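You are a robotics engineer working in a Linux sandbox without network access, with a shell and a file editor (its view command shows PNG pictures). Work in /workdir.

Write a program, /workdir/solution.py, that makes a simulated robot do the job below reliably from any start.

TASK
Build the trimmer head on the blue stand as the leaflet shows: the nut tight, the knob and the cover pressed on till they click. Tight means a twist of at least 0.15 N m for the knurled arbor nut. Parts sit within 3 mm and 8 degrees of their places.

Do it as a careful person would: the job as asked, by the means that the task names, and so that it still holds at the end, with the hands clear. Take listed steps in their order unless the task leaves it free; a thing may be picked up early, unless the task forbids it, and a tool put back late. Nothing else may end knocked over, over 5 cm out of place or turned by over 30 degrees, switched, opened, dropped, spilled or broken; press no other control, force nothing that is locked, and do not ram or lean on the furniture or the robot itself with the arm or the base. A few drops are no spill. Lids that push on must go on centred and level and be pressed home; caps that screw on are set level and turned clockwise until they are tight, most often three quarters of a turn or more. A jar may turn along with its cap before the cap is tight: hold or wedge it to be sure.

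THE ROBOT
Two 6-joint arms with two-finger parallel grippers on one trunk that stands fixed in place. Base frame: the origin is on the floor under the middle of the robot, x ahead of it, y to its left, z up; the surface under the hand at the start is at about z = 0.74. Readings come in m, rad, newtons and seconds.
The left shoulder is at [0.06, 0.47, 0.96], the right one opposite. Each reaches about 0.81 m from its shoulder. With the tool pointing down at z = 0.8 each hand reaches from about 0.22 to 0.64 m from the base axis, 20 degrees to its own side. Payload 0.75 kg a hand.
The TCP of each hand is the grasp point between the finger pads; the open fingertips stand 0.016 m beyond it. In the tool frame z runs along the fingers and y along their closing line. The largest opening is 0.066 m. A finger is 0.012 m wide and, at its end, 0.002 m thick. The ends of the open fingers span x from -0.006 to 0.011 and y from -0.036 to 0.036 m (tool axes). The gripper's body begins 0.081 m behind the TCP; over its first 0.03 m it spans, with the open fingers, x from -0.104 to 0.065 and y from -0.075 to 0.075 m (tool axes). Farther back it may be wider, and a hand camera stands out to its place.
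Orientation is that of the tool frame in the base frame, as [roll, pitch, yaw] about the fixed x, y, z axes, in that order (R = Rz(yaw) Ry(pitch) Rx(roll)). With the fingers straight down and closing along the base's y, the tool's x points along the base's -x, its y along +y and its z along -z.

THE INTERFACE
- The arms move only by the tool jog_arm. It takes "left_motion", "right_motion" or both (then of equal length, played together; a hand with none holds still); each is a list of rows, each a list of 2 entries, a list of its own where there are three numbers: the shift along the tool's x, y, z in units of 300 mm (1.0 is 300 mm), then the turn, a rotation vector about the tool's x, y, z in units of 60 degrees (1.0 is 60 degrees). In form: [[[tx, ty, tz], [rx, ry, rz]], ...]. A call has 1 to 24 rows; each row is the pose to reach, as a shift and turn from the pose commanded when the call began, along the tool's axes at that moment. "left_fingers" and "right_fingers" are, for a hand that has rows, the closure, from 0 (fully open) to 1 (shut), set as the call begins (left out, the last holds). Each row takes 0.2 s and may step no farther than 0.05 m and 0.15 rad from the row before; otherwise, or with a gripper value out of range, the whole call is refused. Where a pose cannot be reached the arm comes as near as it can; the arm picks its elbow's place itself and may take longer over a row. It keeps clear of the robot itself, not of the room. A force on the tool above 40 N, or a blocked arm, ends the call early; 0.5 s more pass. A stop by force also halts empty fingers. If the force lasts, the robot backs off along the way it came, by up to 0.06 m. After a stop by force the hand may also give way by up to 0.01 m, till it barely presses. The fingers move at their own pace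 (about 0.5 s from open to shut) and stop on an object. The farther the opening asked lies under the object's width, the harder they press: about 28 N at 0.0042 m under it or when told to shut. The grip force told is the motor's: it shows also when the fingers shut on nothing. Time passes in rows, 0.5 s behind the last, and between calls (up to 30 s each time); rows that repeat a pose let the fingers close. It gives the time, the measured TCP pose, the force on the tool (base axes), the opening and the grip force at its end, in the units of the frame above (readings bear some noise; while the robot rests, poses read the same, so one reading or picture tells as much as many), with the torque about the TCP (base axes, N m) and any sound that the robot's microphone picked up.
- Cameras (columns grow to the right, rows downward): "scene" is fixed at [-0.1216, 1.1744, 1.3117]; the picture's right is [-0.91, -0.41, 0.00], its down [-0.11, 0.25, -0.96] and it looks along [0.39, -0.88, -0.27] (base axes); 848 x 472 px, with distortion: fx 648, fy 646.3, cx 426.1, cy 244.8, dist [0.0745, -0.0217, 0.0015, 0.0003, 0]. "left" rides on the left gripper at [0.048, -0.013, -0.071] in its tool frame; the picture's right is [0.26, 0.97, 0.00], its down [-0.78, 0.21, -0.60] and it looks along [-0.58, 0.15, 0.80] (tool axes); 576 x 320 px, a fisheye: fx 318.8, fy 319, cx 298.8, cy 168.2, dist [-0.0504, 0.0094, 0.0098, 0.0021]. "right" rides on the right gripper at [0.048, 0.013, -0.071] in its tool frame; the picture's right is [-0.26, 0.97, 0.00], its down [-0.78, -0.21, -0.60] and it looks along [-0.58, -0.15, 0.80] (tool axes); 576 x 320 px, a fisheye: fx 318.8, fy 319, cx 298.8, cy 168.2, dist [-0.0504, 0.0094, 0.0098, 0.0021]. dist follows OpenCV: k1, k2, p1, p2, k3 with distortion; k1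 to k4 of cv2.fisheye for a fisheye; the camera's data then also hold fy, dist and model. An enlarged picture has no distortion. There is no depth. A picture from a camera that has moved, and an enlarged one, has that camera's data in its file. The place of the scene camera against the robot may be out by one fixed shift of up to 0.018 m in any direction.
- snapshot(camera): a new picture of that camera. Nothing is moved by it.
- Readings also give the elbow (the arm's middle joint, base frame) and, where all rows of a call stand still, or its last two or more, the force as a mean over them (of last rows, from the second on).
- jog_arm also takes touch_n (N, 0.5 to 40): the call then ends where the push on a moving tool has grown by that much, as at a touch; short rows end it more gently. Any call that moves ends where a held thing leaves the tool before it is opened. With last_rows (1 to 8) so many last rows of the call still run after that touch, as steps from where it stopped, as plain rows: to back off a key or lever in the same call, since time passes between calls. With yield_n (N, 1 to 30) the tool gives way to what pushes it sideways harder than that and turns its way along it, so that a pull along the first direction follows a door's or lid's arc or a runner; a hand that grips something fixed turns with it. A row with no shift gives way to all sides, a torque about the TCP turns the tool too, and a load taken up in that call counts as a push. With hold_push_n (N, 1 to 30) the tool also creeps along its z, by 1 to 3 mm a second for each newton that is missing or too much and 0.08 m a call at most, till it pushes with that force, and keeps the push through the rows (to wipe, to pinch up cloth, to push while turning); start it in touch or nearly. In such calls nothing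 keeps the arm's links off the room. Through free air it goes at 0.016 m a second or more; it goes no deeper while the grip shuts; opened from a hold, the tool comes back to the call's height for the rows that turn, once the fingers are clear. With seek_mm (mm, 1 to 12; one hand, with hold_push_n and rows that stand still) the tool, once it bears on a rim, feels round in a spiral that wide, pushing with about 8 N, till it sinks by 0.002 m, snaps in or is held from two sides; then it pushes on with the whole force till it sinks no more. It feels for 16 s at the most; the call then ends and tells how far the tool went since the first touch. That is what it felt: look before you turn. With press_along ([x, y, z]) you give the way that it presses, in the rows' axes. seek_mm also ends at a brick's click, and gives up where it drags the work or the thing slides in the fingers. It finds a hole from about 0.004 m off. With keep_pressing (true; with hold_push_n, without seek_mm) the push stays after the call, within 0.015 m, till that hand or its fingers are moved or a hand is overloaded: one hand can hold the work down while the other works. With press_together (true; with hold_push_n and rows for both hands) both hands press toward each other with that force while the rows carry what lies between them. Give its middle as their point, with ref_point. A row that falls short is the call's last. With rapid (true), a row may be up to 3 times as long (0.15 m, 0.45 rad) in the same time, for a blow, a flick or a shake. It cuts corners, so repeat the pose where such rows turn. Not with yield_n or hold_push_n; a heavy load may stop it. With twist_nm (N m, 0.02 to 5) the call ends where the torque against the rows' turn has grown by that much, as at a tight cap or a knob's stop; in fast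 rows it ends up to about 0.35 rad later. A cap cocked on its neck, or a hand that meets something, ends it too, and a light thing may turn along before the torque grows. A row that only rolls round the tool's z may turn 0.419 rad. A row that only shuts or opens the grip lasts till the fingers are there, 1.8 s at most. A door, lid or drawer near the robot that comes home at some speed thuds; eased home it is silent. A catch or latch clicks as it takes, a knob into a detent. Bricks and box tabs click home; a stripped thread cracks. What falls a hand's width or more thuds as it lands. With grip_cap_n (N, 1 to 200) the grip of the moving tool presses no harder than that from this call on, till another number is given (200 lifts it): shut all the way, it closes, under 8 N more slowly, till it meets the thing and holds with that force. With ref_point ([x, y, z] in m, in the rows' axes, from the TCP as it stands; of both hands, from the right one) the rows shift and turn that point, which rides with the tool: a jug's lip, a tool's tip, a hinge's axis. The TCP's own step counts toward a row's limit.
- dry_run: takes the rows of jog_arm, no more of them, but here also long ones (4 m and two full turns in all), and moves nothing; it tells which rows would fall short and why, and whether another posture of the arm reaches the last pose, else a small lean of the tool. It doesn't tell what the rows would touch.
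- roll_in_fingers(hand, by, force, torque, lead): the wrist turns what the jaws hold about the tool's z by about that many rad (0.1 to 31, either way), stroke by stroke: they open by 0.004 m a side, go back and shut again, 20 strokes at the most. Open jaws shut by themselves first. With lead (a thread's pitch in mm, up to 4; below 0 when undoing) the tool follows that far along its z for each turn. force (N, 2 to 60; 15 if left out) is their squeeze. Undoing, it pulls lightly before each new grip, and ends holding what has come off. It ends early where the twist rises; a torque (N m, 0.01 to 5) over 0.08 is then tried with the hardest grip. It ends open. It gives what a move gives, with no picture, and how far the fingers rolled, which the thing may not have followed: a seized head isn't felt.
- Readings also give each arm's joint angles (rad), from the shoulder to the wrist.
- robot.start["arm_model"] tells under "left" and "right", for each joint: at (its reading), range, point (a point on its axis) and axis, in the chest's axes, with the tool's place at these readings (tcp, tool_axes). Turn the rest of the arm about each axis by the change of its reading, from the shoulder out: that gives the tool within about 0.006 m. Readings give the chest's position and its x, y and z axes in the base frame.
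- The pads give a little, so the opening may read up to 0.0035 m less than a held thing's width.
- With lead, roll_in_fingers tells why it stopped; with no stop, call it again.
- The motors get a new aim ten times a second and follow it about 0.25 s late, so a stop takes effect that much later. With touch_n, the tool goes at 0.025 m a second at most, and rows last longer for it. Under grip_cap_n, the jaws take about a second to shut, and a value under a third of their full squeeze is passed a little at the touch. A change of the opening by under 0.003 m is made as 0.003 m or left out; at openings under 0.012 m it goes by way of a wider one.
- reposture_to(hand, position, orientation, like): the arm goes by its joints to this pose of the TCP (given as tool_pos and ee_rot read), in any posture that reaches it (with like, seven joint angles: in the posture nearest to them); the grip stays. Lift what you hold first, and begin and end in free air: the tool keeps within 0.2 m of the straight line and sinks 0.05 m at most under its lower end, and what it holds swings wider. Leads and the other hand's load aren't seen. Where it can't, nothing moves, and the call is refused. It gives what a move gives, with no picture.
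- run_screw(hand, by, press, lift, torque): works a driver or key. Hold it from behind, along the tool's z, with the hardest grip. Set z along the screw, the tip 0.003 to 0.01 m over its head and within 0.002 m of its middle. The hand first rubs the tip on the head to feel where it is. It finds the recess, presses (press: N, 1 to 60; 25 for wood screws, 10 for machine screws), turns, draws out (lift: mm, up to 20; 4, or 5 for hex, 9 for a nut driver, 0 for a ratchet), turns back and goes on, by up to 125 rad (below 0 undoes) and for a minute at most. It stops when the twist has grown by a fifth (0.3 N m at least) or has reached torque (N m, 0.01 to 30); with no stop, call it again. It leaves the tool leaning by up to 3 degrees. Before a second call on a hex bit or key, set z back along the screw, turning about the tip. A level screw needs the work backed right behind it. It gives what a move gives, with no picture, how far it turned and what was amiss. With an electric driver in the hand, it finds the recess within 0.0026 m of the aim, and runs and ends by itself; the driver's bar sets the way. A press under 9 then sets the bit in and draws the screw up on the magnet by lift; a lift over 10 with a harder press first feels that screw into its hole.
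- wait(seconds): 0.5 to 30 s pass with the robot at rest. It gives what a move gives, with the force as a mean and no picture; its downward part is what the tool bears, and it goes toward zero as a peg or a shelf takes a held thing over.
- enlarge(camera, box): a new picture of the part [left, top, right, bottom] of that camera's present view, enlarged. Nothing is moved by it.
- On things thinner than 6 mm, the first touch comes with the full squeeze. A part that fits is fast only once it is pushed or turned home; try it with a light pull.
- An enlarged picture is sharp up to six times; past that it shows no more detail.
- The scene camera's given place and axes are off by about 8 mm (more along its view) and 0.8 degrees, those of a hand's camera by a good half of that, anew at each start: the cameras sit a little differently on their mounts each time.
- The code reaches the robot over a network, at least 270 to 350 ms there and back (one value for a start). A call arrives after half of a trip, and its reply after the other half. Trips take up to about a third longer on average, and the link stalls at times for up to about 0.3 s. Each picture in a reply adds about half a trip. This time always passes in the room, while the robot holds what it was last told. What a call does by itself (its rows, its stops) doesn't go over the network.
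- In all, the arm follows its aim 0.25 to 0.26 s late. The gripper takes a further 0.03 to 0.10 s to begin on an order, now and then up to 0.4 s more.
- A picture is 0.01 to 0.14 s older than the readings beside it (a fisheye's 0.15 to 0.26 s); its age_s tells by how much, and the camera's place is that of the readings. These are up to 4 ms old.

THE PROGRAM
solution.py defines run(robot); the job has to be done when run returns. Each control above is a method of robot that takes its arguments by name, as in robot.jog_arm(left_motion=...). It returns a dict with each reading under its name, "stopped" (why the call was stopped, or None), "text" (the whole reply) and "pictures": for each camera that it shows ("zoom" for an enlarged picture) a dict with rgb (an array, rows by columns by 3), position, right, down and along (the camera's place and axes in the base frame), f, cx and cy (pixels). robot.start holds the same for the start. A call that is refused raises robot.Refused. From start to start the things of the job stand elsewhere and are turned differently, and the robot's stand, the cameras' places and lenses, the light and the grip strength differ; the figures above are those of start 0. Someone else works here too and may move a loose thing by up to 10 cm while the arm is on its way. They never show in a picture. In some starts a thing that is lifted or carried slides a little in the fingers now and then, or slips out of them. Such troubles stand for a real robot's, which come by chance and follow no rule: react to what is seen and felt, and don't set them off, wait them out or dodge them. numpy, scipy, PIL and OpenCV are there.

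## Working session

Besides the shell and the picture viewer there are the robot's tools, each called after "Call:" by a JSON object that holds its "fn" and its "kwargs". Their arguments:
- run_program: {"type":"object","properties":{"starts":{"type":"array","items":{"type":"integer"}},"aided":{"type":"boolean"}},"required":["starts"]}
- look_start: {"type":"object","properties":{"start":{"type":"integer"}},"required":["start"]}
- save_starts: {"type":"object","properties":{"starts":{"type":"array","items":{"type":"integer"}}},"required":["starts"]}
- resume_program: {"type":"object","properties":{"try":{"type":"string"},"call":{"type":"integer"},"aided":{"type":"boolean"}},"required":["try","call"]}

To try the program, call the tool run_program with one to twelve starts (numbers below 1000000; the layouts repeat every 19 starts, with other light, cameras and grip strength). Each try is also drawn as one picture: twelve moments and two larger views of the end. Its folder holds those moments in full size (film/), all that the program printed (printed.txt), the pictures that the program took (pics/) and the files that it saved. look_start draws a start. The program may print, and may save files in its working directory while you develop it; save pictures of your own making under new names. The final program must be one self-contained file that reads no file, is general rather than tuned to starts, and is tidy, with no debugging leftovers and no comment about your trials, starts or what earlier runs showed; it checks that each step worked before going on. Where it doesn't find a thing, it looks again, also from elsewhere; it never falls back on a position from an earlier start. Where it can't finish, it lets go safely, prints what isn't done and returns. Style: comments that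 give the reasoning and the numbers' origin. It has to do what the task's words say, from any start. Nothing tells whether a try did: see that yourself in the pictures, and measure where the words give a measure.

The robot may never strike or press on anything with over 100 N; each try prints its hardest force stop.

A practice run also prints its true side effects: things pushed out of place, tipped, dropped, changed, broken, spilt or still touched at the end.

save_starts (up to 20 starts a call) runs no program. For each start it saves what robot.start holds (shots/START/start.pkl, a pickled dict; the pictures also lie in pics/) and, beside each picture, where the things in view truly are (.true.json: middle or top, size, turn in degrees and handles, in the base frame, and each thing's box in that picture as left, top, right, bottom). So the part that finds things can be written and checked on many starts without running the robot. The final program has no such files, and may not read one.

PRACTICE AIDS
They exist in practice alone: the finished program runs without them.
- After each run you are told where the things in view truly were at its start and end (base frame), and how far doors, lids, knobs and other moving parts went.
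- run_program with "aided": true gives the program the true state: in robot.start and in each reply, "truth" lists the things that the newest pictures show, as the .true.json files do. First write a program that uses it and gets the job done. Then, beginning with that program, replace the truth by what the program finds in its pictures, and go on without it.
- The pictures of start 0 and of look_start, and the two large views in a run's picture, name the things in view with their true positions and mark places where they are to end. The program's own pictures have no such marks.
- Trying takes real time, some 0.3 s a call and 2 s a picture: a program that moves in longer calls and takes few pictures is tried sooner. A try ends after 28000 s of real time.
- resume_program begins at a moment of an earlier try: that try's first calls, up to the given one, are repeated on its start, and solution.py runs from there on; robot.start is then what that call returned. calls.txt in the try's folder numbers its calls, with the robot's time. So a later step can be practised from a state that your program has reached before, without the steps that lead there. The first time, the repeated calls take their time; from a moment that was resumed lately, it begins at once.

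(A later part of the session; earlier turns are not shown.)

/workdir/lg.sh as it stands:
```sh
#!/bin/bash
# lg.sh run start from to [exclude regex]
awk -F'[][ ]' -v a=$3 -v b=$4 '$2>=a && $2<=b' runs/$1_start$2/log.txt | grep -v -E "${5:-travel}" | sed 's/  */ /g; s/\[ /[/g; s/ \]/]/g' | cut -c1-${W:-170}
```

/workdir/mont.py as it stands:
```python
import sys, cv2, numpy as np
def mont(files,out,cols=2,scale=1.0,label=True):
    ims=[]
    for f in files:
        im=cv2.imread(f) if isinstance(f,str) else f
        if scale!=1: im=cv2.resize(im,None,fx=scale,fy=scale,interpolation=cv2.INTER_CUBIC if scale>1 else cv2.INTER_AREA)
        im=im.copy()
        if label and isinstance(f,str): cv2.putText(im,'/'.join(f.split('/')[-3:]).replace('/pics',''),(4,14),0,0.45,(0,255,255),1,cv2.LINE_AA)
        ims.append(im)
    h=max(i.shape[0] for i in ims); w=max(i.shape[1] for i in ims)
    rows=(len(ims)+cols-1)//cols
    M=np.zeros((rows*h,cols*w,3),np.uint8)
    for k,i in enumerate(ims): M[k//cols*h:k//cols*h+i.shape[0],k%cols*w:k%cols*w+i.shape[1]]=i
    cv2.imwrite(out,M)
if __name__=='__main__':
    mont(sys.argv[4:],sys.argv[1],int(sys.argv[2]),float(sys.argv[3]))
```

Call:
{"fn": "run_program", "kwargs": {"starts": [242,209,210,212,214,216,217,226,225,215,211,261], "aided": true}}

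```text
start 242: the program ran to its end; ended at 2303 s after 968 calls; force stops 0; side effects: head spool on the floor; picture: runs/034_start242/film.png
truly, at the start (base frame, m): arbor stand middle [0.536, 0.023, 0.766], turned 45.0 degrees; head housing middle [0.735, 0.169, 0.769], turned -177.0 degrees; line eyelet middle [0.606, 0.265, 0.759], turned -142.0 degrees; line eyelet middle [0.595, 0.183, 0.759], turned 119.0 degrees; clamp washer middle [0.63, 0.295, 0.758], turned -122.0 degrees; bump spring middle [0.427, -0.088, 0.763], turned -154.0 degrees; wound line spool middle [0.509, -0.121, 0.774], turned -35.0 degrees; knurled arbor nut middle [0.551, 0.192, 0.757], turned -21.0 degrees; bump knob middle [0.297, -0.215, 0.76], turned 168.0 degrees; head cover middle [0.416, -0.264, 0.761], turned 139.0 degrees; spool board middle [0.425, -0.175, 0.744], turned -121.0 degrees; housing board middle [0.648, 0.213, 0.748], turned -122.0 degrees
truly, at the end (base frame, m): arbor stand middle [0.44, 0.099, 0.766], turned 36.0 degrees; head housing middle [0.439, 0.098, 0.791], turned -143.0 degrees; line eyelet middle [0.403, 0.072, 0.793], turned -143.0 degrees; line eyelet middle [0.476, 0.125, 0.793], turned 37.0 degrees; bump spring middle [0.44, 0.098, 0.792], turned -73.0 degrees; wound line spool middle [0.556, 0.207, 0.025], turned 157.0 degrees; knurled arbor nut middle [0.44, 0.099, 0.786], turned -42.0 degrees; bump knob middle [0.556, 0.207, 0.053], turned -179.0 degrees; head cover middle [0.416, -0.264, 0.761], turned 139.0 degrees; housing board middle [0.648, 0.213, 0.748], turned -122.0 degrees; green work t-shirt middle [0.523, -0.564, 0.8], its own corners (two of the hem, then the upper outer ends) [[0.595, -0.51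, 0.747], [0.56, -0.535, 0.746], [0.523, -0.477, 0.763], [0.54, -0.481, 0.746]], the middle of its top edge [0.506, -0.576, 0.841], 10% lying open; small laundry basket middle [0.516, -0.568, 0.785], turned -121.0 degrees; spool board middle [0.425, -0.175, 0.744], turned -121.0 degrees; trimmer head leaflet middle [0.764, -0.171, 0.873], turned -126.0 degrees
RuntimeError: time cap

 shover40[-79  70] hou:l44 !137 fingers did not close on t! hou:l45 !158 housing slipped out of the!++++++ spo:r40 !498 spool slipped out of the f! spo:r40 >41 !524 spool slipped out of the f!+ kno:r40 >40 kno:l10 >11 !652 knob stops 20 mm above its! _18 !655  arm was blocked; the comm! _18 !658 knob slipped out of the fi! !779 knob is nowhere to be seen! !900 knob is nowhere to be seen! T=2302 n=968 cpu=144

start 209: the program ran to its end; ended at 1557 s after 702 calls; force stops 0; side effects: none; picture: runs/034_start209/film.png
truly, at the start (base frame, m): arbor stand middle [0.446, 0.033, 0.766], turned -2.0 degrees; head housing middle [0.525, 0.275, 0.77], turned -133.0 degrees; line eyelet middle [0.324, 0.24, 0.745], turned 158.0 degrees; line eyelet middle [0.327, 0.016, 0.75], turned -173.0 degrees; clamp washer middle [0.43, 0.35, 0.758], turned -114.0 degrees; bump spring middle [0.346, -0.144, 0.763], turned 82.0 degrees; wound line spool middle [0.445, -0.172, 0.774], turned 46.0 degrees; knurled arbor nut middle [0.449, 0.172, 0.757], turned -102.0 degrees; bump knob middle [0.287, -0.103, 0.757], turned -65.0 degrees; head cover middle [0.413, -0.292, 0.761], turned -100.0 degrees; spool board middle [0.376, -0.194, 0.744], turned -97.0 degrees; housing board middle [0.458, 0.272, 0.748], turned -114.0 degrees; trimmer head leaflet middle [0.694, -0.038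, 0.873], turned -93.0 degrees; grey work shorts middle [0.737, 0.519, 0.78], its own corners (two of the hem, then the upper outer ends) [[0.691, 0.471, 0.747], [0.787, 0.419, 0.746], [0.811, 0.607, 0.747], [0.677, 0.554, 0.746]], the middle of its top edge [0.665, 0.618, 0.746], 20% lying open; small laundry basket middle [0.74, 0.519, 0.785], turned -97.0 degrees
truly, at the end (base frame, m): arbor stand middle [0.447, 0.032, 0.766], turned 2.0 degrees; head housing middle [0.448, 0.032, 0.791], turned -180.0 degrees; line eyelet middle [0.493, 0.033, 0.793], turned 0.0 degrees; line eyelet middle [0.402, 0.032, 0.793], turned -180.0 degrees; clamp washer middle [0.447, 0.033, 0.776], turned -134.0 degrees; bump spring middle [0.447, 0.033, 0.792], turned 31.0 degrees; wound line spool middle [0.446, 0.034, 0.807], turned 113.0 degrees; knurled arbor nut middle [0.447, 0.032, 0.786], turned -135.0 degrees; bump knob middle [0.446, 0.034, 0.835], turned 177.0 degrees; head cover middle [0.448, 0.032, 0.817], turned 27.0 degrees; green work t-shirt middle [0.611, -0.506, 0.8], its own corners (two of the hem, then the upper outer ends) [[0.656, -0.427, 0.747], [0.633, -0.465, 0.746], [0.577, -0.426, 0.763], [0.594, -0.423, 0.746]], the middle of its top edge [0.601, -0.524, 0.841], 10% lying open; housing board middle [0.458, 0.272, 0.748], turned -114.0 degrees; small laundry basket middle [0.606, -0.513, 0.785], turned -97.0 degrees; spool board middle [0.376, -0.194, 0.744], turned -97.0 degrees
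 shover30[-30  30] hou:l10 !125 housing slipped out of the! hou:l10 !137 housing is not where it wa!+++ eye:l0F _1 eye:l45F _44 !356 eyelet slipped out of the ! eye:l10E _11+++++ cov:r30 >30 !623 cover slipped out of the f!+ shovel6[ 52 -42] T=1557 n=702 cpu=103

start 210: the program ran to its end; ended at 1384 s after 621 calls; force stops 0; side effects: none; picture: runs/034_start210/film.png
truly, at the start (base frame, m): arbor stand middle [0.508, -0.002, 0.766], turned 177.0 degrees; head housing middle [0.499, 0.142, 0.77], turned 179.0 degrees; line eyelet middle [0.331, 0.199, 0.749], turned -101.0 degrees; line eyelet middle [0.421, 0.127, 0.75], turned -49.0 degrees; clamp washer middle [0.388, 0.309, 0.758], turned -92.0 degrees; bump spring middle [0.342, -0.307, 0.763], turned -42.0 degrees; wound line spool middle [0.528, -0.148, 0.772], turned -130.0 degrees; knurled arbor nut middle [0.376, 0.072, 0.748], turned -169.0 degrees; bump knob middle [0.353, -0.104, 0.76], turned 176.0 degrees; head cover middle [0.447, -0.287, 0.761], turned -177.0 degrees; spool board middle [0.426, -0.213, 0.744], turned -92.0 degrees; housing board middle [0.444, 0.247, 0.748], turned -92.0 degrees; trimmer head leaflet middle [0.706, -0.016, 0.873], turned -90.0 degrees
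truly, at the end (base frame, m): arbor stand middle [0.509, -0.005, 0.766], turned 174.0 degrees; head housing middle [0.509, -0.006, 0.791], turned 174.0 degrees; line eyelet middle [0.554, -0.01, 0.793], turned -6.0 degrees; line eyelet middle [0.463, -0.001, 0.793], turned 174.0 degrees; clamp washer middle [0.508, -0.005, 0.776], turned 162.0 degrees; wound line spool middle [0.507, -0.006, 0.807], turned -149.0 degrees; knurled arbor nut middle [0.509, -0.005, 0.786], turned 180.0 degrees; bump knob middle [0.507, -0.006, 0.835], turned 170.0 degrees; head cover middle [0.509, -0.006, 0.817], turned -143.0 degrees; housing board middle [0.443, 0.247, 0.748], turned -92.0 degrees; spool board middle [0.426, -0.213, 0.744], turned -92.0 degrees
 shovel30[-150  -10]+++ eye:l0 _1++++++ shover6[166  16] T=1384 n=621 cpu=90

start 212: the program ran to its end; ended at 2301 s after 948 calls; force stops 0; side effects: none; picture: runs/034_start212/film.png
truly, at the start (base frame, m): arbor stand middle [0.478, -0.036, 0.766], turned 93.0 degrees; head housing middle [0.54, 0.22, 0.77], turned 73.0 degrees; line eyelet middle [0.531, 0.118, 0.759], turned 72.0 degrees; line eyelet middle [0.391, 0.119, 0.759], turned -130.0 degrees; clamp washer middle [0.393, 0.262, 0.758], turned -86.0 degrees; bump spring middle [0.397, -0.198, 0.763], turned 42.0 degrees; wound line spool middle [0.566, -0.155, 0.774], turned -78.0 degrees; knurled arbor nut middle [0.443, 0.098, 0.757], turned -72.0 degrees; bump knob middle [0.415, -0.262, 0.76], turned 79.0 degrees; head cover middle [0.537, -0.328, 0.761], turned 121.0 degrees; spool board middle [0.484, -0.254, 0.744], turned -86.0 degrees; housing board middle [0.455, 0.205, 0.748], turned -86.0 degrees
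truly, at the end (base frame, m): arbor stand middle [0.473, -0.041, 0.766], turned 96.0 degrees; head housing middle [0.473, -0.041, 0.791], turned 96.0 degrees; line eyelet middle [0.468, 0.004, 0.793], turned 96.0 degrees; line eyelet middle [0.478, -0.086, 0.793], turned 96.0 degrees; bump knob middle [0.472, -0.041, 0.835], turned 65.0 degrees; head cover middle [0.473, -0.041, 0.817], turned 169.0 degrees; spool board middle [0.484, -0.254, 0.744], turned -86.0 degrees; housing board middle [0.455, 0.205, 0.748], turned -86.0 degrees
RuntimeError: time cap

 shover20[-70 -10]++++ eye:l0 _0+++++ shover6[83  5] !587 stand is not where it was! !715 stand is nowhere to be see! !843 stand is nowhere to be see! T=2300 n=948 cpu=135

start 214: the program ran to its end; ended at 1536 s after 702 calls; force stops 0; side effects: none; picture: runs/034_start214/film.png
truly, at the start (base frame, m): arbor stand middle [0.56, 0.057, 0.766], turned 104.0 degrees; head housing middle [0.52, 0.361, 0.769], turned 168.0 degrees; line eyelet middle [0.56, 0.213, 0.745], turned 110.0 degrees; line eyelet middle [0.427, 0.099, 0.75], turned 134.0 degrees; clamp washer middle [0.368, 0.332, 0.758], turned -77.0 degrees; bump spring middle [0.498, -0.08, 0.763], turned 98.0 degrees; wound line spool middle [0.585, -0.101, 0.774], turned -80.0 degrees; knurled arbor nut middle [0.416, 0.157, 0.748], turned 140.0 degrees; bump knob middle [0.472, -0.162, 0.76], turned 103.0 degrees; head cover middle [0.625, -0.217, 0.761], turned 176.0 degrees; housing board middle [0.438, 0.287, 0.748], turned -77.0 degrees; spool board middle [0.56, -0.166, 0.744], turned -80.0 degrees; trimmer head leaflet middle [0.801, 0.097, 0.873], turned -83.0 degrees
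truly, at the end (base frame, m): arbor stand middle [0.558, 0.059, 0.766], turned 98.0 degrees; head housing middle [0.558, 0.059, 0.791], turned 98.0 degrees; line eyelet middle [0.552, 0.103, 0.793], turned 98.0 degrees; clamp washer middle [0.558, 0.059, 0.776], turned 173.0 degrees; wound line spool middle [0.556, 0.058, 0.807], turned -56.0 degrees; knurled arbor nut middle [0.558, 0.059, 0.786], turned 150.0 degrees; bump knob middle [0.556, 0.058, 0.835], turned 158.0 degrees; head cover middle [0.558, 0.059, 0.817], turned -171.0 degrees; housing board middle [0.438, 0.288, 0.748], turned -77.0 degrees
 eye:l0F _0 shovel30[-150  -20]+++ eye:l10F _10 eye:l45F _44+++ spo:r30 !536 spool slipped out of the f!+++ shovel26[160  23] T=1536 n=702 cpu=90

start 216: the program ran to its end; ended at 1449 s after 631 calls; force stops 0; side effects: none; picture: runs/034_start216/film.png
truly, at the start (base frame, m): arbor stand middle [0.491, -0.013, 0.766], turned -174.0 degrees; head housing middle [0.507, 0.311, 0.769], turned 1.0 degrees; line eyelet middle [0.363, 0.217, 0.759], turned 134.0 degrees; line eyelet middle [0.448, 0.146, 0.759], turned 95.0 degrees; clamp washer middle [0.352, 0.276, 0.758], turned -78.0 degrees; bump spring middle [0.401, -0.126, 0.753], turned -145.0 degrees; wound line spool middle [0.541, -0.161, 0.774], turned -72.0 degrees; knurled arbor nut middle [0.394, 0.001, 0.748], turned 85.0 degrees; bump knob middle [0.458, -0.24, 0.76], turned -166.0 degrees; head cover middle [0.537, -0.339, 0.761], turned 7.0 degrees; housing board middle [0.422, 0.23, 0.748], turned -78.0 degrees; spool board middle [0.527, -0.229, 0.744], turned -72.0 degrees; trimmer head leaflet middle [0.719, 0.097, 0.873], turned -84.0 degrees
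truly, at the end (base frame, m): arbor stand middle [0.492, -0.014, 0.766], turned -175.0 degrees; head housing middle [0.493, -0.014, 0.791], turned -174.0 degrees; line eyelet middle [0.538, -0.01, 0.793], turned 6.0 degrees; line eyelet middle [0.447, -0.019, 0.793], turned 6.0 degrees; clamp washer middle [0.493, -0.014, 0.776], turned -174.0 degrees; bump spring middle [0.491, -0.015, 0.792], turned -54.0 degrees; wound line spool middle [0.491, -0.014, 0.807], turned -53.0 degrees; knurled arbor nut middle [0.492, -0.014, 0.786], turned 89.0 degrees; bump knob middle [0.491, -0.014, 0.835], turned -165.0 degrees; head cover middle [0.493, -0.014, 0.817], turned 37.0 degrees; housing board middle [0.422, 0.23, 0.748], turned -78.0 degrees; spool board middle [0.527, -0.229, 0.744], turned -72.0 degrees; grey work shorts middle [0.67, 0.548, 0.78], its own corners (two of the hem, then the upper outer ends) [[0.637, 0.49, 0.747], [0.743, 0.465, 0.746], [0.718, 0.652, 0.747], [0.602, 0.567, 0.746]], the middle of its top edge [0.574, 0.625, 0.746], 20% lying open
 nut:r10 _11 shovel30[-90 -20]+++++ spr:r35 _53++++ shover11[101  22] T=1449 n=631 cpu=83

start 217: the program ran to its end; ended at 2304 s after 978 calls; force stops 0; side effects: none; picture: runs/034_start217/film.png
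truly, at the start (base frame, m): arbor stand middle [0.49, -0.02, 0.766], turned -101.0 degrees; head housing middle [0.602, 0.26, 0.77], turned -15.0 degrees; line eyelet middle [0.611, 0.136, 0.759], turned 153.0 degrees; line eyelet middle [0.515, 0.075, 0.75], turned 83.0 degrees; clamp washer middle [0.495, 0.269, 0.758], turned -100.0 degrees; bump spring middle [0.395, -0.144, 0.763], turned 19.0 degrees; wound line spool middle [0.52, -0.156, 0.774], turned 157.0 degrees; knurled arbor nut middle [0.504, 0.188, 0.757], turned -124.0 degrees; bump knob middle [0.356, -0.273, 0.758], turned 30.0 degrees; head cover middle [0.479, -0.372, 0.761], turned -35.0 degrees; spool board middle [0.457, -0.253, 0.744], turned -100.0 degrees; housing board middle [0.541, 0.199, 0.748], turned -100.0 degrees
truly, at the end (base frame, m): arbor stand middle [0.486, -0.025, 0.766], turned -100.0 degrees; head housing middle [0.486, -0.025, 0.791], turned -99.0 degrees; line eyelet middle [0.478, -0.069, 0.793], turned 81.0 degrees; line eyelet middle [0.492, 0.02, 0.793], turned 81.0 degrees; bump knob middle [0.484, -0.025, 0.835], turned -90.0 degrees; head cover middle [0.486, -0.025, 0.817], turned 100.0 degrees; spool board middle [0.457, -0.253, 0.744], turned -100.0 degrees; housing board middle [0.541, 0.199, 0.748], turned -100.0 degrees; trimmer head leaflet middle [0.802, -0.08, 0.873], turned -86.0 degrees
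RuntimeError: time cap

 shovel30[-100  -20] hou:l20 !114 housing is not where it wa!++ nut:l20 >20 T9.0 !260 fingers missed the nut! nut:r20 >21 !299 nut stops 4 mm above its s! _22++ eye:l30F _31+++++ shover11[108  21] !750 stand is not where it was! !873 stand is nowhere to be see! T=2304 n=978 cpu=142

start 226: the program ran to its end; ended at 1275 s after 542 calls; force stops 0; side effects: none; picture: runs/034_start226/film.png
truly, at the start (base frame, m): arbor stand middle [0.453, -0.088, 0.766], turned 131.0 degrees; head housing middle [0.493, 0.127, 0.769], turned -14.0 degrees; line eyelet middle [0.323, 0.169, 0.759], turned 76.0 degrees; line eyelet middle [0.314, -0.009, 0.75], turned -101.0 degrees; clamp washer middle [0.342, 0.21, 0.758], turned -94.0 degrees; bump spring middle [0.252, -0.364, 0.754], turned 74.0 degrees; wound line spool middle [0.433, -0.264, 0.774], turned -176.0 degrees; knurled arbor nut middle [0.399, 0.077, 0.757], turned 79.0 degrees; bump knob middle [0.318, -0.193, 0.758], turned -15.0 degrees; head cover middle [0.274, -0.295, 0.76], turned 177.0 degrees; housing board middle [0.396, 0.146, 0.748], turned -94.0 degrees; spool board middle [0.368, -0.313, 0.744], turned -94.0 degrees; trimmer head leaflet middle [0.676, -0.082, 0.873], turned -95.0 degrees
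truly, at the end (base frame, m): arbor stand middle [0.454, -0.086, 0.766], turned 130.0 degrees; head housing middle [0.454, -0.086, 0.791], turned -52.0 degrees; line eyelet middle [0.483, -0.121, 0.793], turned 128.0 degrees; line eyelet middle [0.426, -0.05, 0.793], turned -52.0 degrees; clamp washer middle [0.454, -0.085, 0.776], turned -136.0 degrees; bump spring middle [0.454, -0.085, 0.792], turned 74.0 degrees; wound line spool middle [0.453, -0.086, 0.807], turned -166.0 degrees; knurled arbor nut middle [0.454, -0.086, 0.786], turned 49.0 degrees; bump knob middle [0.453, -0.086, 0.835], turned -63.0 degrees; head cover middle [0.454, -0.086, 0.817], turned 40.0 degrees; spool board middle [0.368, -0.313, 0.744], turned -94.0 degrees; green work t-shirt middle [0.634, -0.613, 0.8], its own corners (two of the hem, then the upper outer ends) [[0.673, -0.531, 0.747], [0.653, -0.57, 0.746], [0.594, -0.536, 0.763], [0.611, -0.531, 0.746]], the middle of its top edge [0.625, -0.631, 0.841], 10% lying open; housing board middle [0.398, 0.148, 0.748], turned -93.0 degrees; small laundry basket middle [0.629, -0.62, 0.785], turned -94.0 degrees
+ was:l0 _0+++ eye:l0F _1+++++ T=1274 n=542 cpu=79

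start 225: the program ran to its end; ended at 1334 s after 580 calls; force stops 0; side effects: none; picture: runs/034_start225/film.png
truly, at the start (base frame, m): arbor stand middle [0.449, -0.105, 0.766], turned 89.0 degrees; head housing middle [0.484, 0.133, 0.77], turned -124.0 degrees; line eyelet middle [0.382, 0.145, 0.759], turned -163.0 degrees; line eyelet middle [0.387, 0.057, 0.759], turned 157.0 degrees; clamp washer middle [0.401, 0.214, 0.758], turned -102.0 degrees; bump spring middle [0.303, -0.37, 0.763], turned -109.0 degrees; wound line spool middle [0.463, -0.252, 0.774], turned -107.0 degrees; knurled arbor nut middle [0.326, -0.045, 0.748], turned 152.0 degrees; bump knob middle [0.319, -0.221, 0.76], turned -79.0 degrees; head cover middle [0.436, -0.365, 0.761], turned -93.0 degrees; housing board middle [0.445, 0.143, 0.748], turned -102.0 degrees; spool board middle [0.383, -0.303, 0.744], turned -103.0 degrees; trimmer head leaflet middle [0.691, -0.029, 0.873], turned -98.0 degrees
truly, at the end (base frame, m): arbor stand middle [0.449, -0.106, 0.766], turned 89.0 degrees; head housing middle [0.448, -0.106, 0.791], turned -92.0 degrees; line eyelet middle [0.447, -0.152, 0.793], turned 89.0 degrees; line eyelet middle [0.45, -0.061, 0.793], turned 88.0 degrees; clamp washer middle [0.449, -0.105, 0.776], turned 168.0 degrees; bump spring middle [0.449, -0.106, 0.792], turned -104.0 degrees; wound line spool middle [0.448, -0.107, 0.807], turned -143.0 degrees; knurled arbor nut middle [0.449, -0.106, 0.786], turned 137.0 degrees; bump knob middle [0.448, -0.107, 0.835], turned -80.0 degrees; head cover middle [0.448, -0.106, 0.817], turned -104.0 degrees; spool board middle [0.383, -0.303, 0.744], turned -103.0 degrees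; green work t-shirt middle [0.574, -0.642, 0.8], its own corners (two of the hem, then the upper outer ends) [[0.624, -0.566, 0.747], [0.599, -0.602, 0.746], [0.545, -0.56, 0.763], [0.562, -0.557, 0.746]], the middle of its top edge [0.562, -0.658, 0.841], 10% lying open; small laundry basket middle [0.568, -0.648, 0.785], turned -102.0 degrees
+ was:l0 _0++ eye:l0 _0++++++ T=1334 n=580 cpu=76

start 215: the program ran to its end; ended at 1327 s after 562 calls; force stops 0; side effects: none; picture: runs/034_start215/film.png
truly, at the start (base frame, m): arbor stand middle [0.426, -0.083, 0.766], turned 16.0 degrees; head housing middle [0.473, 0.226, 0.77], turned -86.0 degrees; line eyelet middle [0.347, 0.166, 0.759], turned -64.0 degrees; line eyelet middle [0.331, 0.103, 0.759], turned 64.0 degrees; clamp washer middle [0.36, 0.22, 0.758], turned -96.0 degrees; bump spring middle [0.278, -0.165, 0.763], turned 78.0 degrees; wound line spool middle [0.348, -0.225, 0.774], turned -21.0 degrees; knurled arbor nut middle [0.422, 0.05, 0.757], turned -73.0 degrees; bump knob middle [0.222, -0.337, 0.76], turned -110.0 degrees; head cover middle [0.407, -0.382, 0.758], turned 36.0 degrees; housing board middle [0.41, 0.154, 0.748], turned -96.0 degrees; spool board middle [0.322, -0.283, 0.744], turned -100.0 degrees; trimmer head leaflet middle [0.685, -0.016, 0.873], turned -91.0 degrees
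truly, at the end (base frame, m): arbor stand middle [0.426, -0.081, 0.766], turned 20.0 degrees; head housing middle [0.426, -0.081, 0.791], turned -159.0 degrees; line eyelet middle [0.468, -0.065, 0.793], turned 22.0 degrees; line eyelet middle [0.384, -0.098, 0.793], turned -159.0 degrees; clamp washer middle [0.426, -0.081, 0.776], turned -38.0 degrees; bump spring middle [0.426, -0.081, 0.792], turned 69.0 degrees; wound line spool middle [0.426, -0.082, 0.807], turned -8.0 degrees; knurled arbor nut middle [0.426, -0.081, 0.786], turned -61.0 degrees; bump knob middle [0.426, -0.082, 0.835], turned 112.0 degrees; head cover middle [0.426, -0.081, 0.817], turned 2.0 degrees; spool board middle [0.322, -0.283, 0.744], turned -100.0 degrees; green work t-shirt middle [0.554, -0.62, 0.8], its own corners (two of the hem, then the upper outer ends) [[0.604, -0.544, 0.747], [0.579, -0.58, 0.746], [0.524, -0.539, 0.763], [0.542, -0.536, 0.746]], the middle of its top edge [0.543, -0.637, 0.841], 10% lying open; small laundry basket middle [0.549, -0.626, 0.785], turned -101.0 degrees; housing board middle [0.41, 0.154, 0.748], turned -96.0 degrees
++++ eye:l40 >40 !362 eyelet stops 29 mm above i! >40++++ cov:r9 !517 cover is not where it was!+ T=1326 n=562 cpu=95

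start 211: the program ran to its end; ended at 1326 s after 602 calls; force stops 0; side effects: none; picture: runs/034_start211/film.png
truly, at the start (base frame, m): arbor stand middle [0.417, -0.171, 0.766], turned -162.0 degrees; head housing middle [0.562, 0.063, 0.77], turned 157.0 degrees; line eyelet middle [0.398, 0.085, 0.75], turned -60.0 degrees; line eyelet middle [0.416, -0.014, 0.759], turned -121.0 degrees; clamp washer middle [0.473, 0.131, 0.758], turned -120.0 degrees; bump spring middle [0.266, -0.328, 0.763], turned 82.0 degrees; wound line spool middle [0.366, -0.342, 0.774], turned -85.0 degrees; knurled arbor nut middle [0.394, 0.035, 0.757], turned 112.0 degrees; bump knob middle [0.304, -0.258, 0.76], turned -134.0 degrees; head cover middle [0.26, -0.467, 0.759], turned 79.0 degrees; housing board middle [0.492, 0.05, 0.748], turned -120.0 degrees; trimmer head leaflet middle [0.612, -0.287, 0.873], turned -118.0 degrees; spool board middle [0.259, -0.347, 0.744], turned -120.0 degrees
truly, at the end (base frame, m): arbor stand middle [0.417, -0.171, 0.766], turned -162.0 degrees; head housing middle [0.417, -0.171, 0.791], turned -162.0 degrees; line eyelet middle [0.374, -0.185, 0.793], turned 19.0 degrees; line eyelet middle [0.461, -0.157, 0.793], turned -162.0 degrees; clamp washer middle [0.417, -0.172, 0.776], turned -173.0 degrees; bump spring middle [0.418, -0.17, 0.792], turned 89.0 degrees; wound line spool middle [0.419, -0.171, 0.807], turned -86.0 degrees; knurled arbor nut middle [0.417, -0.171, 0.786], turned 122.0 degrees; bump knob middle [0.419, -0.171, 0.835], turned -125.0 degrees; head cover middle [0.417, -0.171, 0.817], turned 55.0 degrees; spool board middle [0.259, -0.346, 0.744], turned -120.0 degrees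; green work t-shirt middle [0.361, -0.735, 0.8], its own corners (two of the hem, then the upper outer ends) [[0.433, -0.679, 0.747], [0.398, -0.705, 0.746], [0.36, -0.648, 0.763], [0.378, -0.651, 0.746]], the middle of its top edge [0.345, -0.747, 0.841], 10% lying open; small laundry basket middle [0.354, -0.738, 0.785], turned -120.0 degrees; trimmer head leaflet middle [0.612, -0.287, 0.873], turned -118.0 degrees
 hou:l30 _31 hou:r0 !145 housing slipped out of the!+ was:l0 _0++++++++ T=1326 n=602 cpu=84

start 261: the program ran to its end; ended at 1399 s after 611 calls; force stops 0; side effects: none; picture: runs/034_start261/film.png
truly, at the start (base frame, m): arbor stand middle [0.536, 0.023, 0.766], turned 45.0 degrees; head housing middle [0.735, 0.169, 0.769], turned -177.0 degrees; line eyelet middle [0.606, 0.265, 0.759], turned -142.0 degrees; line eyelet middle [0.595, 0.183, 0.759], turned 119.0 degrees; clamp washer middle [0.63, 0.295, 0.758], turned -122.0 degrees; bump spring middle [0.427, -0.088, 0.763], turned -154.0 degrees; wound line spool middle [0.509, -0.121, 0.774], turned -35.0 degrees; knurled arbor nut middle [0.551, 0.192, 0.757], turned -21.0 degrees; bump knob middle [0.297, -0.215, 0.76], turned 168.0 degrees; head cover middle [0.416, -0.264, 0.761], turned 139.0 degrees; spool board middle [0.425, -0.175, 0.744], turned -121.0 degrees; housing board middle [0.648, 0.213, 0.748], turned -122.0 degrees
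truly, at the end (base frame, m): arbor stand middle [0.533, 0.023, 0.766], turned 33.0 degrees; head housing middle [0.533, 0.023, 0.791], turned -147.0 degrees; line eyelet middle [0.495, -0.001, 0.793], turned -147.0 degrees; line eyelet middle [0.57, 0.048, 0.793], turned 33.0 degrees; clamp washer middle [0.534, 0.023, 0.776], turned -168.0 degrees; wound line spool middle [0.531, 0.024, 0.807], turned 48.0 degrees; knurled arbor nut middle [0.533, 0.023, 0.786], turned -51.0 degrees; bump knob middle [0.531, 0.024, 0.835], turned 55.0 degrees; head cover middle [0.533, 0.023, 0.817], turned -86.0 degrees; green work t-shirt middle [0.523, -0.564, 0.8], its own corners (two of the hem, then the upper outer ends) [[0.595, -0.51, 0.747], [0.56, -0.535, 0.746], [0.523, -0.477, 0.763], [0.54, -0.481, 0.746]], the middle of its top edge [0.506, -0.576, 0.841], 10% lying open; small laundry basket middle [0.516, -0.568, 0.785], turned -121.0 degrees; spool board middle [0.425, -0.175, 0.744], turned -121.0 degrees
 shover40[-79  60] hou:l44 !132 fingers did not close on t!+++++++++ shovel11[ 89 -65] T=1399 n=611 cpu=80
```

```bash
cd /workdir; W=330 ./lg.sh 034 242 484 662 "travel|glance"
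```

```text
[495 1121] lower |[-0.3 0.3 30.5] F0 |[0. 0.7 27.6] F1 |[0.6 0.6 25.5] F0 |[-1.2 0.2 22.] F1 |[-0.1 0.1 20.2] F2 |[-0.1 0.4 17.1] F2 |[0.5 1.5 15.2] F1 |[1.1 2. 10.6] F1 |[-0.8 1. 5.1] F0 |[0.8 0.9 4.3] F1 |[0.5 0.1 0.6] F1 |[-0.4 1.2 -1.] F1
[496 1122] grip 36.3 32.8 [-2.1 -2.1 -0.1]
[497 1125] STOP/HEARD stopped in row 6 (right hand): the held thing left the tool; the commanded pose is now the measured one []
[498 1126] anchor [-0.8 -1. -1.1 -0.2 0.1 -0.] 1.0 s
[498 1126] ## !498 spool slipped out of the f!
[504 1137] examine [502. -126. 765.] spo0.74/455 err [-5.6 -2.7 -0.9] tilt 0/0 yaw 0/-37
[506 1140] see r spo0.76/456 d [0.5 0.5 0.4 -0. -0. 0.] err [-5.2 -2.2 -0.5] tilt 0/0 yaw 0/-37 
[506 1140] ## spo:r40
[508 1145] see r spo0.82/336 d [1.4 0.4 0.3 0.2 0.1 -0.] err [-3.7 -1.9 -0.2] tilt 0/0 yaw 0/-37 
[519 1171] lower |[-0.9 -0.9 25.4] F-2 |[-1. -0.3 22.6] F2 |[-0.7 0.9 20.6] F0 |[-0. 0.7 18.4] F1 |[-1.4 -1.7 13.2] F1 |[-1.1 -0.4 7.7] F0 |[-1.5 -0.9 4.2] F1 |[-0.1 0.8 2.9] F1 |[-0.5 -0.4 -0.5] F1
[520 1173] grip 36.8 33.1 [1.4 1.6 0.1]
[522 1175] held spo0.69/297 spo0.69/297 d [0.5 -0.8 -0.4 0.1 0.2 -0.1] w 36.8 err [-4.4 -1.9 -1.5] tilt 1/1 yaw -0/-38
[522 1175] ## >41
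[523 1179] STOP/HEARD stopped in row 8 (right hand): the held thing left the tool; the commanded pose is now the measured one []
[524 1180] anchor [0. 0. 0. 0. 0. 0.] 1.0 s
[524 1180] ## !524 spool slipped out of the f!
[530 1191] examine [464. -58. 765.] spo0.78/442 err [-4.7 -4.1 -1.3] tilt 9/9 yaw -0/-12
[532 1193] see r spo0.78/455 d [0.2 0.4 0.3 0. -0. 0.] err [-4.5 -3.8 -0.9] tilt 9/9 yaw -0/-12 
[532 1193] ## spo:l34
[537 1209] see l spo0.84/388 d [-0. 1.5 0.8 0.2 0.1 -0.] err [-4.4 -2.3 -0.2] tilt 9/9 yaw -0/-12 
[550 1240] lower |[-0.3 1. 28.7] F-0 |[-0.5 0.4 25.9] F1 |[-0.5 1.3 21.8] F0 |[-0.1 -0.1 20.9] F2 |[-0.4 0.5 16.7] F2 |[-0.3 0.1 11.9] F1 |[-0.2 -0.1 7.2] F1 |[0.4 0.3 5.] F1 |[-0.2 1.1 0.6] F2 |[0.5 0.3 1.1] F2 |[0.2 0.3 -1.2] F1
[551 1242] grip 36.5 33.1 [-3.5 3.6 -0.1]
[553 1244] held spo0.74/359 d [0.2 -0. 0. 0. -0. -0.] w 36.5 err [-2.9 -2.5 1.2] tilt 9/9 yaw -0/-12
[553 1244] ## >30
[555 1247] see l sta0.80/381 d [0.6 -1.4 0.8 0. 0. 0.] err [-0.7 -2.5 0.6] tilt 0/0 yaw 32/34 
[557 1250] held spo0.74/360 d [0.1 0. -0.1 -0. 0.1 0.] w 36.5 err [-0.5 -1.7 1.7] tilt 0/0 yaw 33/21
[570 1282] lower |[-0.4 0.4 35.6] F-0 |[-0.3 -1.6 33.2] F1 |[0. -1.2 31.3] F0 |[-0.4 0.2 27.3] F1 |[-0.2 -0.2 24.9] F1 |[0. -0. 22.1] F2 |[-0.9 -1.2 17.4] F1 |[0. -1.8 12.6] F2 |[-0.7 -0.1 6.8] F1 |[-1. 0.7 3.6] F1 |[-0.4 -0.9 1.6] F1 |[-0.3 -2.6 -0.7] F2 |[0.5 -0.5 -0.5] F3
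[575 1291] see l sta0.73/528 d [-1.1 1.7 -1.2 -0. 0. -0.1] err [-1.7 -0.8 -0.7] tilt 0/0 yaw 32/34 
[576 1291] see l spo0.77/446 d [0.6 -0.5 0.4 -0. 0.1 0.] err [-2.1 -0.4 -0.] tilt 0/0 yaw 33/21 
[576 1291] MOUNTED spool [0.2 -0.8 42.4] tilt 0.1 yaw 0.7
[579 1302] see r kno0.83/158 d [-0.2 -0.5 -0.8 -0. 0. -0.] err [-8.4 -10.2 -5.8] tilt 0/0 yaw -0/168 
[579 1302] ## kno:r40
[582 1310] see r kno0.82/139 d [2.3 5. 5.8 -0.1 -0.1 0.] err [-6.1 -5.2 0.] tilt 0/0 yaw 0/168 
[593 1336] lower |[1.3 0.4 22.] F2 |[0.6 0.3 19.3] F0 |[1.4 0.8 17.] F2 |[1. -0.2 14.4] F1 |[0.4 0.1 11.1] F1 |[1. -0.1 7.9] F3 |[1.5 -0.1 5.3] F1 |[0.7 -0.3 3.4] F2 |[0.7 0.2 0.3] F1
[594 1338] grip 37.9 33.2 [-1.1 -0.8 0.]
[596 1340] held kno0.79/132 d [-0.7 -0. -0.1 -0.4 0.1 0.4] w 37.9 err [-6.7 -5.6 -2.] tilt 1/0 yaw -0/169
[596 1340] ## >40
[598 1346] see r sta0.45/280 sta0.40/282 d [-0.4 -1.4 -4. -0. -0. 0.6] err [-2.1 -2.2 -4.7] tilt 0/0 yaw 33/34 
[599 1346] member spo0.77/275 d [-3.5 -1.7 2.2 0. 0.1 -0.]
[601 1350] held kno0.73/125 d [0.9 -0. 0.7 0.2 1.3 -0.2] w 37.9 err [-4.1 -3.7 -1.2] tilt 2/2 yaw -123/47
[603 1353] held kno0.73/128 d [-0.1 -0. 0.1 0. -0.1 -0.] w 37.9 err [-3.6 -4.5 -1.8] tilt 0/0 yaw -123/47
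[611 1375] lower |[-0.8 -0.7 11.2] F2 |[-0.1 -0.5 8.4] F2 |[-0.4 0.6 6.9] F2 |[-0. -0.1 5.4] F1 |[-0.5 0.6 3.1] F1 |[0.4 0.5 2.2] F2 |[0.5 0.8 2.2] F0 |[1.1 1.4 1.7] F4*
[612 1377] tips [441.8 97.7 832.1] F [-4.4 -4.3 10.9] w 37.9
[613 1380] STOP/HEARD None ['heard: snap']
[613 1380] tips [442. 98.3 831.] F [-3. -5.9 18.1] w 37.9
[614 1382] tips [442. 98.8 831.2] F [-1.6 -3.9 1.9] w 37.9
[620 1400] see l sta0.72/536 d [0.5 0.8 4.4 0. 0. -0.6] err [-1.6 -1.4 -0.3] tilt 0/0 yaw 32/34 
[621 1400] see l kno0.87/155 d [2.9 5.6 -1.8 0. -0.1 0.] err [-2.1 -0.6 0.2] tilt 0/0 yaw -124/47 
[621 1400] ## kno:l10
[623 1403] see l kno0.84/143 d [0.4 0.1 -0.1 0. 0. -0.] err [-1.6 -0.5 0.1] tilt 0/0 yaw -124/47 
[635 1432] lower |[0.3 -0.1 23.1] F1 |[-1.2 0.9 19.3] F2 |[-0.6 0.2 17.3] F1 |[-1.9 1.1 13.7] F2 |[-0.5 1. 11.8] F1 |[-1. 0.6 9.] F1 |[-0.2 0.6 6.] F2 |[-0.8 0.4 3.3] F1 |[-0.7 0.9 0.5] F2 |[-1.3 1. -0.9] F0
[636 1433] grip 38.2 32.8 [0.6 -0.8 0.5]
[638 1435] held kno0.78/130 d [-0.4 0. 1.4 0.3 -0.6 -0.] w 38.2 err [-1.5 -0.8 -1.2] tilt 0/0 yaw -123/47
[638 1435] ## >11
[640 1438] see l sta0.43/337 sta0.41/340 d [0.6 -0.8 0.4 0.1 -0. -0.1] err [-1. -2.2 0.1] tilt 0/0 yaw 32/34 
[641 1438] member spo0.09/122 d [0. 0. 0. 0. 0. 0.]
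[643 1442] held kno0.83/129 d [0.5 0.1 -0.1 -0.5 2.7 0.1] w 38.2 err [-2.5 -0.6 -0.6] tilt 2/2 yaw -133/37
[645 1444] held kno0.84/131 d [0.6 0.1 -0.2 -0.6 3. 0.1] w 38.1 err [-2. -1.1 -1.1] tilt 3/2 yaw -134/36
[651 1459] lower |[0.2 -2.4 20.5] F3 |[-0.6 -1.4 20.5] F4 |[-0.2 -2. 20.3] F7 |[0.1 -2.3 20.1] F7 |[0.4 -2.8 19.9] F8 |[0.8 -3.2 20.] F8
[652 1460] ## !652 knob stops 20 mm above its!
[653 1460] held kno0.85/129 d [0.3 0. -0.2 -0.2 1.3 0.] w 37.9 err [-1.6 -0.7 -0.6] tilt 4/4 yaw -132/36
[653 1460] ## _18
[654 1463] STOP/HEARD stopped in row 8 (left hand): the arm was blocked; the commanded pose is now the measured one []
[655 1464] anchor [1. -2.2 0.2 -0.7 -0.4 -0.1] 1.1 s
[655 1464] ## !655 arm was blocked; the comm!
[656 1464] held kno0.14/140 kno0.27/121 d [0. 0. 0. 0. 0. 0.] w 39.6 err [-0.4 -1.2 -2.1] tilt 5/39 yaw -137/28
[656 1464] ## _18
[657 1468] STOP/HEARD stopped in row 10 (left hand): the held thing left the tool; the commanded pose is now the measured one []
[658 1469] STOP/HEARD None ['heard: thud, thud, thud']
[658 1469] anchor [-0.6 1.1 -2.3 -0.1 0.1 0.1] 1.0 s
[658 1469] ## !658 knob slipped out of the fi!
```

```bash
cd /workdir && W=200 ./lg.sh 034 212 556 612 "lower|glance"; W=200 ./lg.sh 034 217 746 760 "lower|glance"; python3 mont.py v/a.png 3 0.7 runs/034_start212/o_0587.jpg runs/034_start217/o_0750.jpg $(ls runs/034_start212/o_059*.jpg | head -1)
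```

```text
[558 1264] travel r [363.3 -58.1 901.5] miss [0.5 1.2 1.4] drift [1. -8. 2. 2. -3. -3.]
[560 1266] see r sta0.75/258 d [0.4 -0.9 -0.3 0. -0. 0.] err [-3.5 2.5 -0.4] tilt 0/0 yaw 97/98 
[561 1266] see r cov0.78/346 d [-0. 0.1 -0.3 -0.1 -0. 0.] err [-3.6 2.2 -0.1] tilt 0/0 yaw 49/170 
[561 1266] MOUNTED cover [0.7 -0. 65.] tilt 0.1 yaw -48.4
[562 1270] travel r [363.7 -59. 901.2] miss [-1.3 0.3 0.2] drift [-0. -7. -1. 2. -2. -3.]
[563 1270] see r sta0.76/636 d [-0.1 -0.2 1.1 0. 0. 0.] err [-3.6 2.3 0.7] tilt 0/0 yaw 98/98 
[563 1270] ## shover6[83 5]
[564 1274] travel r [321.6 -42.4 815.1] miss [-0.4 1. 0.5] drift [-1. -6. -2. 2. -1. -3.]
[565 1274] see r sta0.75/622 d [-0.1 0.3 -1.1 -0. 0. 0.3] err [-3.7 2.6 -0.4] tilt 0/0 yaw 98/98 
[566 1277] travel r [328.5 -41.7 763.4] miss [1.5 -0.6 1.2] drift [0. -4. -2. 2. -1. -3.]
[575 1299] tips [338.5 -42.9 747.9] F [-7. -4.7 1.2] w 65.8
[576 1300] tips [339.4 -40.7 747.6] F [-12.5 -8.7 6.8] w 66.1
[577 1302] tips [339.5 -40.6 747.3] F [-17.9 -13.4 8.8] w 66.1
[578 1303] tips [353.2 -41. 747.1] F [-10.3 1.1 -0.2] w 66.1
[579 1305] tips [357.7 -40.8 746.4] F [-15.7 -4.2 2.] w 66.1
[580 1306] tips [376.8 -45.6 745.9] F [-10.9 -2.9 -0.8] w 66.1
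[581 1308] tips [394.3 -44.2 745.8] F [-15. -8.2 1.7] w 66.1
[582 1309] tips [409. -40.8 745.8] F [-16.3 -8.9 2.3] w 66.1
[583 1311] tips [409. -40.6 745.8] F [2.2 3.1 0.1] w 66.1
[586 1317] travel r [431.7 -63.5 894.1] miss [-0.3 0.9 0.2] drift [-0. -4. -3. 2. 1. -4.]
[587 1317] ## !587 stand is not where it was!
[587 1317] see r sta0.29/676 sta0.29/670 d LOST 
[588 1321] travel r [381.1 -83.6 993.3] miss [-0.5 -0. -0.2] drift [-1. -5. -2. 3. 0. -4.]
[590 1324] travel r [376.8 -92.9 879.3] miss [0.5 -0.1 0.7] drift [-0. -3. -5. 2. 2. -2.]
[591 1324] examine [436. -58. 745.] sta0.18/669 NO
[593 1332] travel r [310. -470. 1030.] miss [-0.9 -1.1 2.2] drift [1. 1. -4. 3. 1. -1.]
[594 1337] travel l [374.6 223.2 1006.5] miss [-0.8 -2.2 -0.8] drift [-4. -5. 3. 1. -2. 3.]
[597 1342] travel l [426. 51.9 878.2] miss [0.4 -1.6 1.7] drift [-6. -7. 7. 2. -4. 3.]
[598 1342] examine [486. 10. 745.] sta0.11/529 NO
[600 1351] travel l [310. 470. 1030.] miss [0.9 0.9 -1.6] drift [-2. -7. 6. 1. -4. 6.]
[601 1355] travel r [403.7 -247.4 1006.2] miss [-0.5 1.5 -0.5] drift [-2. -0. -4. 3. 1. -2.]
[603 1360] travel r [302.2 -63.8 1002.6] miss [-0.4 0.6 -1.8] drift [-2. -0. -4. 3. 1. -2.]
[605 1363] travel r [375.4 -81.9 879.3] miss [1.9 -1.1 -1.3] drift [-0. -2. -3. 3. 1. -1.]
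[606 1363] examine [434. -46. 745.] sta0.20/630 NO
[607 1369] travel r [304.8 -354.4 1006.2] miss [0.3 0.5 -0.6] drift [-2. -2. -3. 3. 1. -2.]
[609 1372] travel r [310. -470. 1030.] miss [0. -0.3 -0.2] drift [-2. -2. -3. 3. 1. -2.]
[610 1375] travel l [301.3 331. 1006.5] miss [-0.6 0.1 0.8] drift [-1. -4. 6. 0. -4. 6.]
[612 1379] travel l [310. 470. 1030.] miss [1.7 0.2 -1.2] drift [-3. -4. 6. 1. -2. 6.]
[746 1680] tips [428.3 -32.7 742.9] F [1.8 2. -1.4] w 65.8
[749 1686] travel r [441. -55.1 897.5] miss [1.8 -1.7 2.3] drift [2. -4. 1. 0. -1. 1.]
[750 1686] ## !750 stand is not where it was!
[750 1686] see r sta0.38/679 sta0.40/687 d LOST 
[751 1690] travel r [386.2 -81.2 995.5] miss [-2.4 1.9 -0.6] drift [-2. -4. -1. 1. -1. 1.]
[753 1693] travel r [391.5 -82.1 887.2] miss [0.5 -0.6 2.8] drift [-1. 0. -4. 1. -0. 1.]
[754 1693] examine [456. -42. 745.] sta0.19/674 NO
[755 1698] travel r [379.2 -252.6 1015.4] miss [2.5 -1.2 -0.1] drift [2. 0. -2. 1. -0. 1.]
[757 1702] travel r [443.9 -99.9 887.2] miss [-3.8 3.1 -1.5] drift [-2. 0. -2. 1. 1. -0.]
[758 1702] examine [512. -66. 745.] sta0.20/572 NO
[760 1710] travel r [310. -470. 1030.] miss [1.1 -0.2 1.4] drift [-2. 0. 1. 1. -0. -1.]
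```

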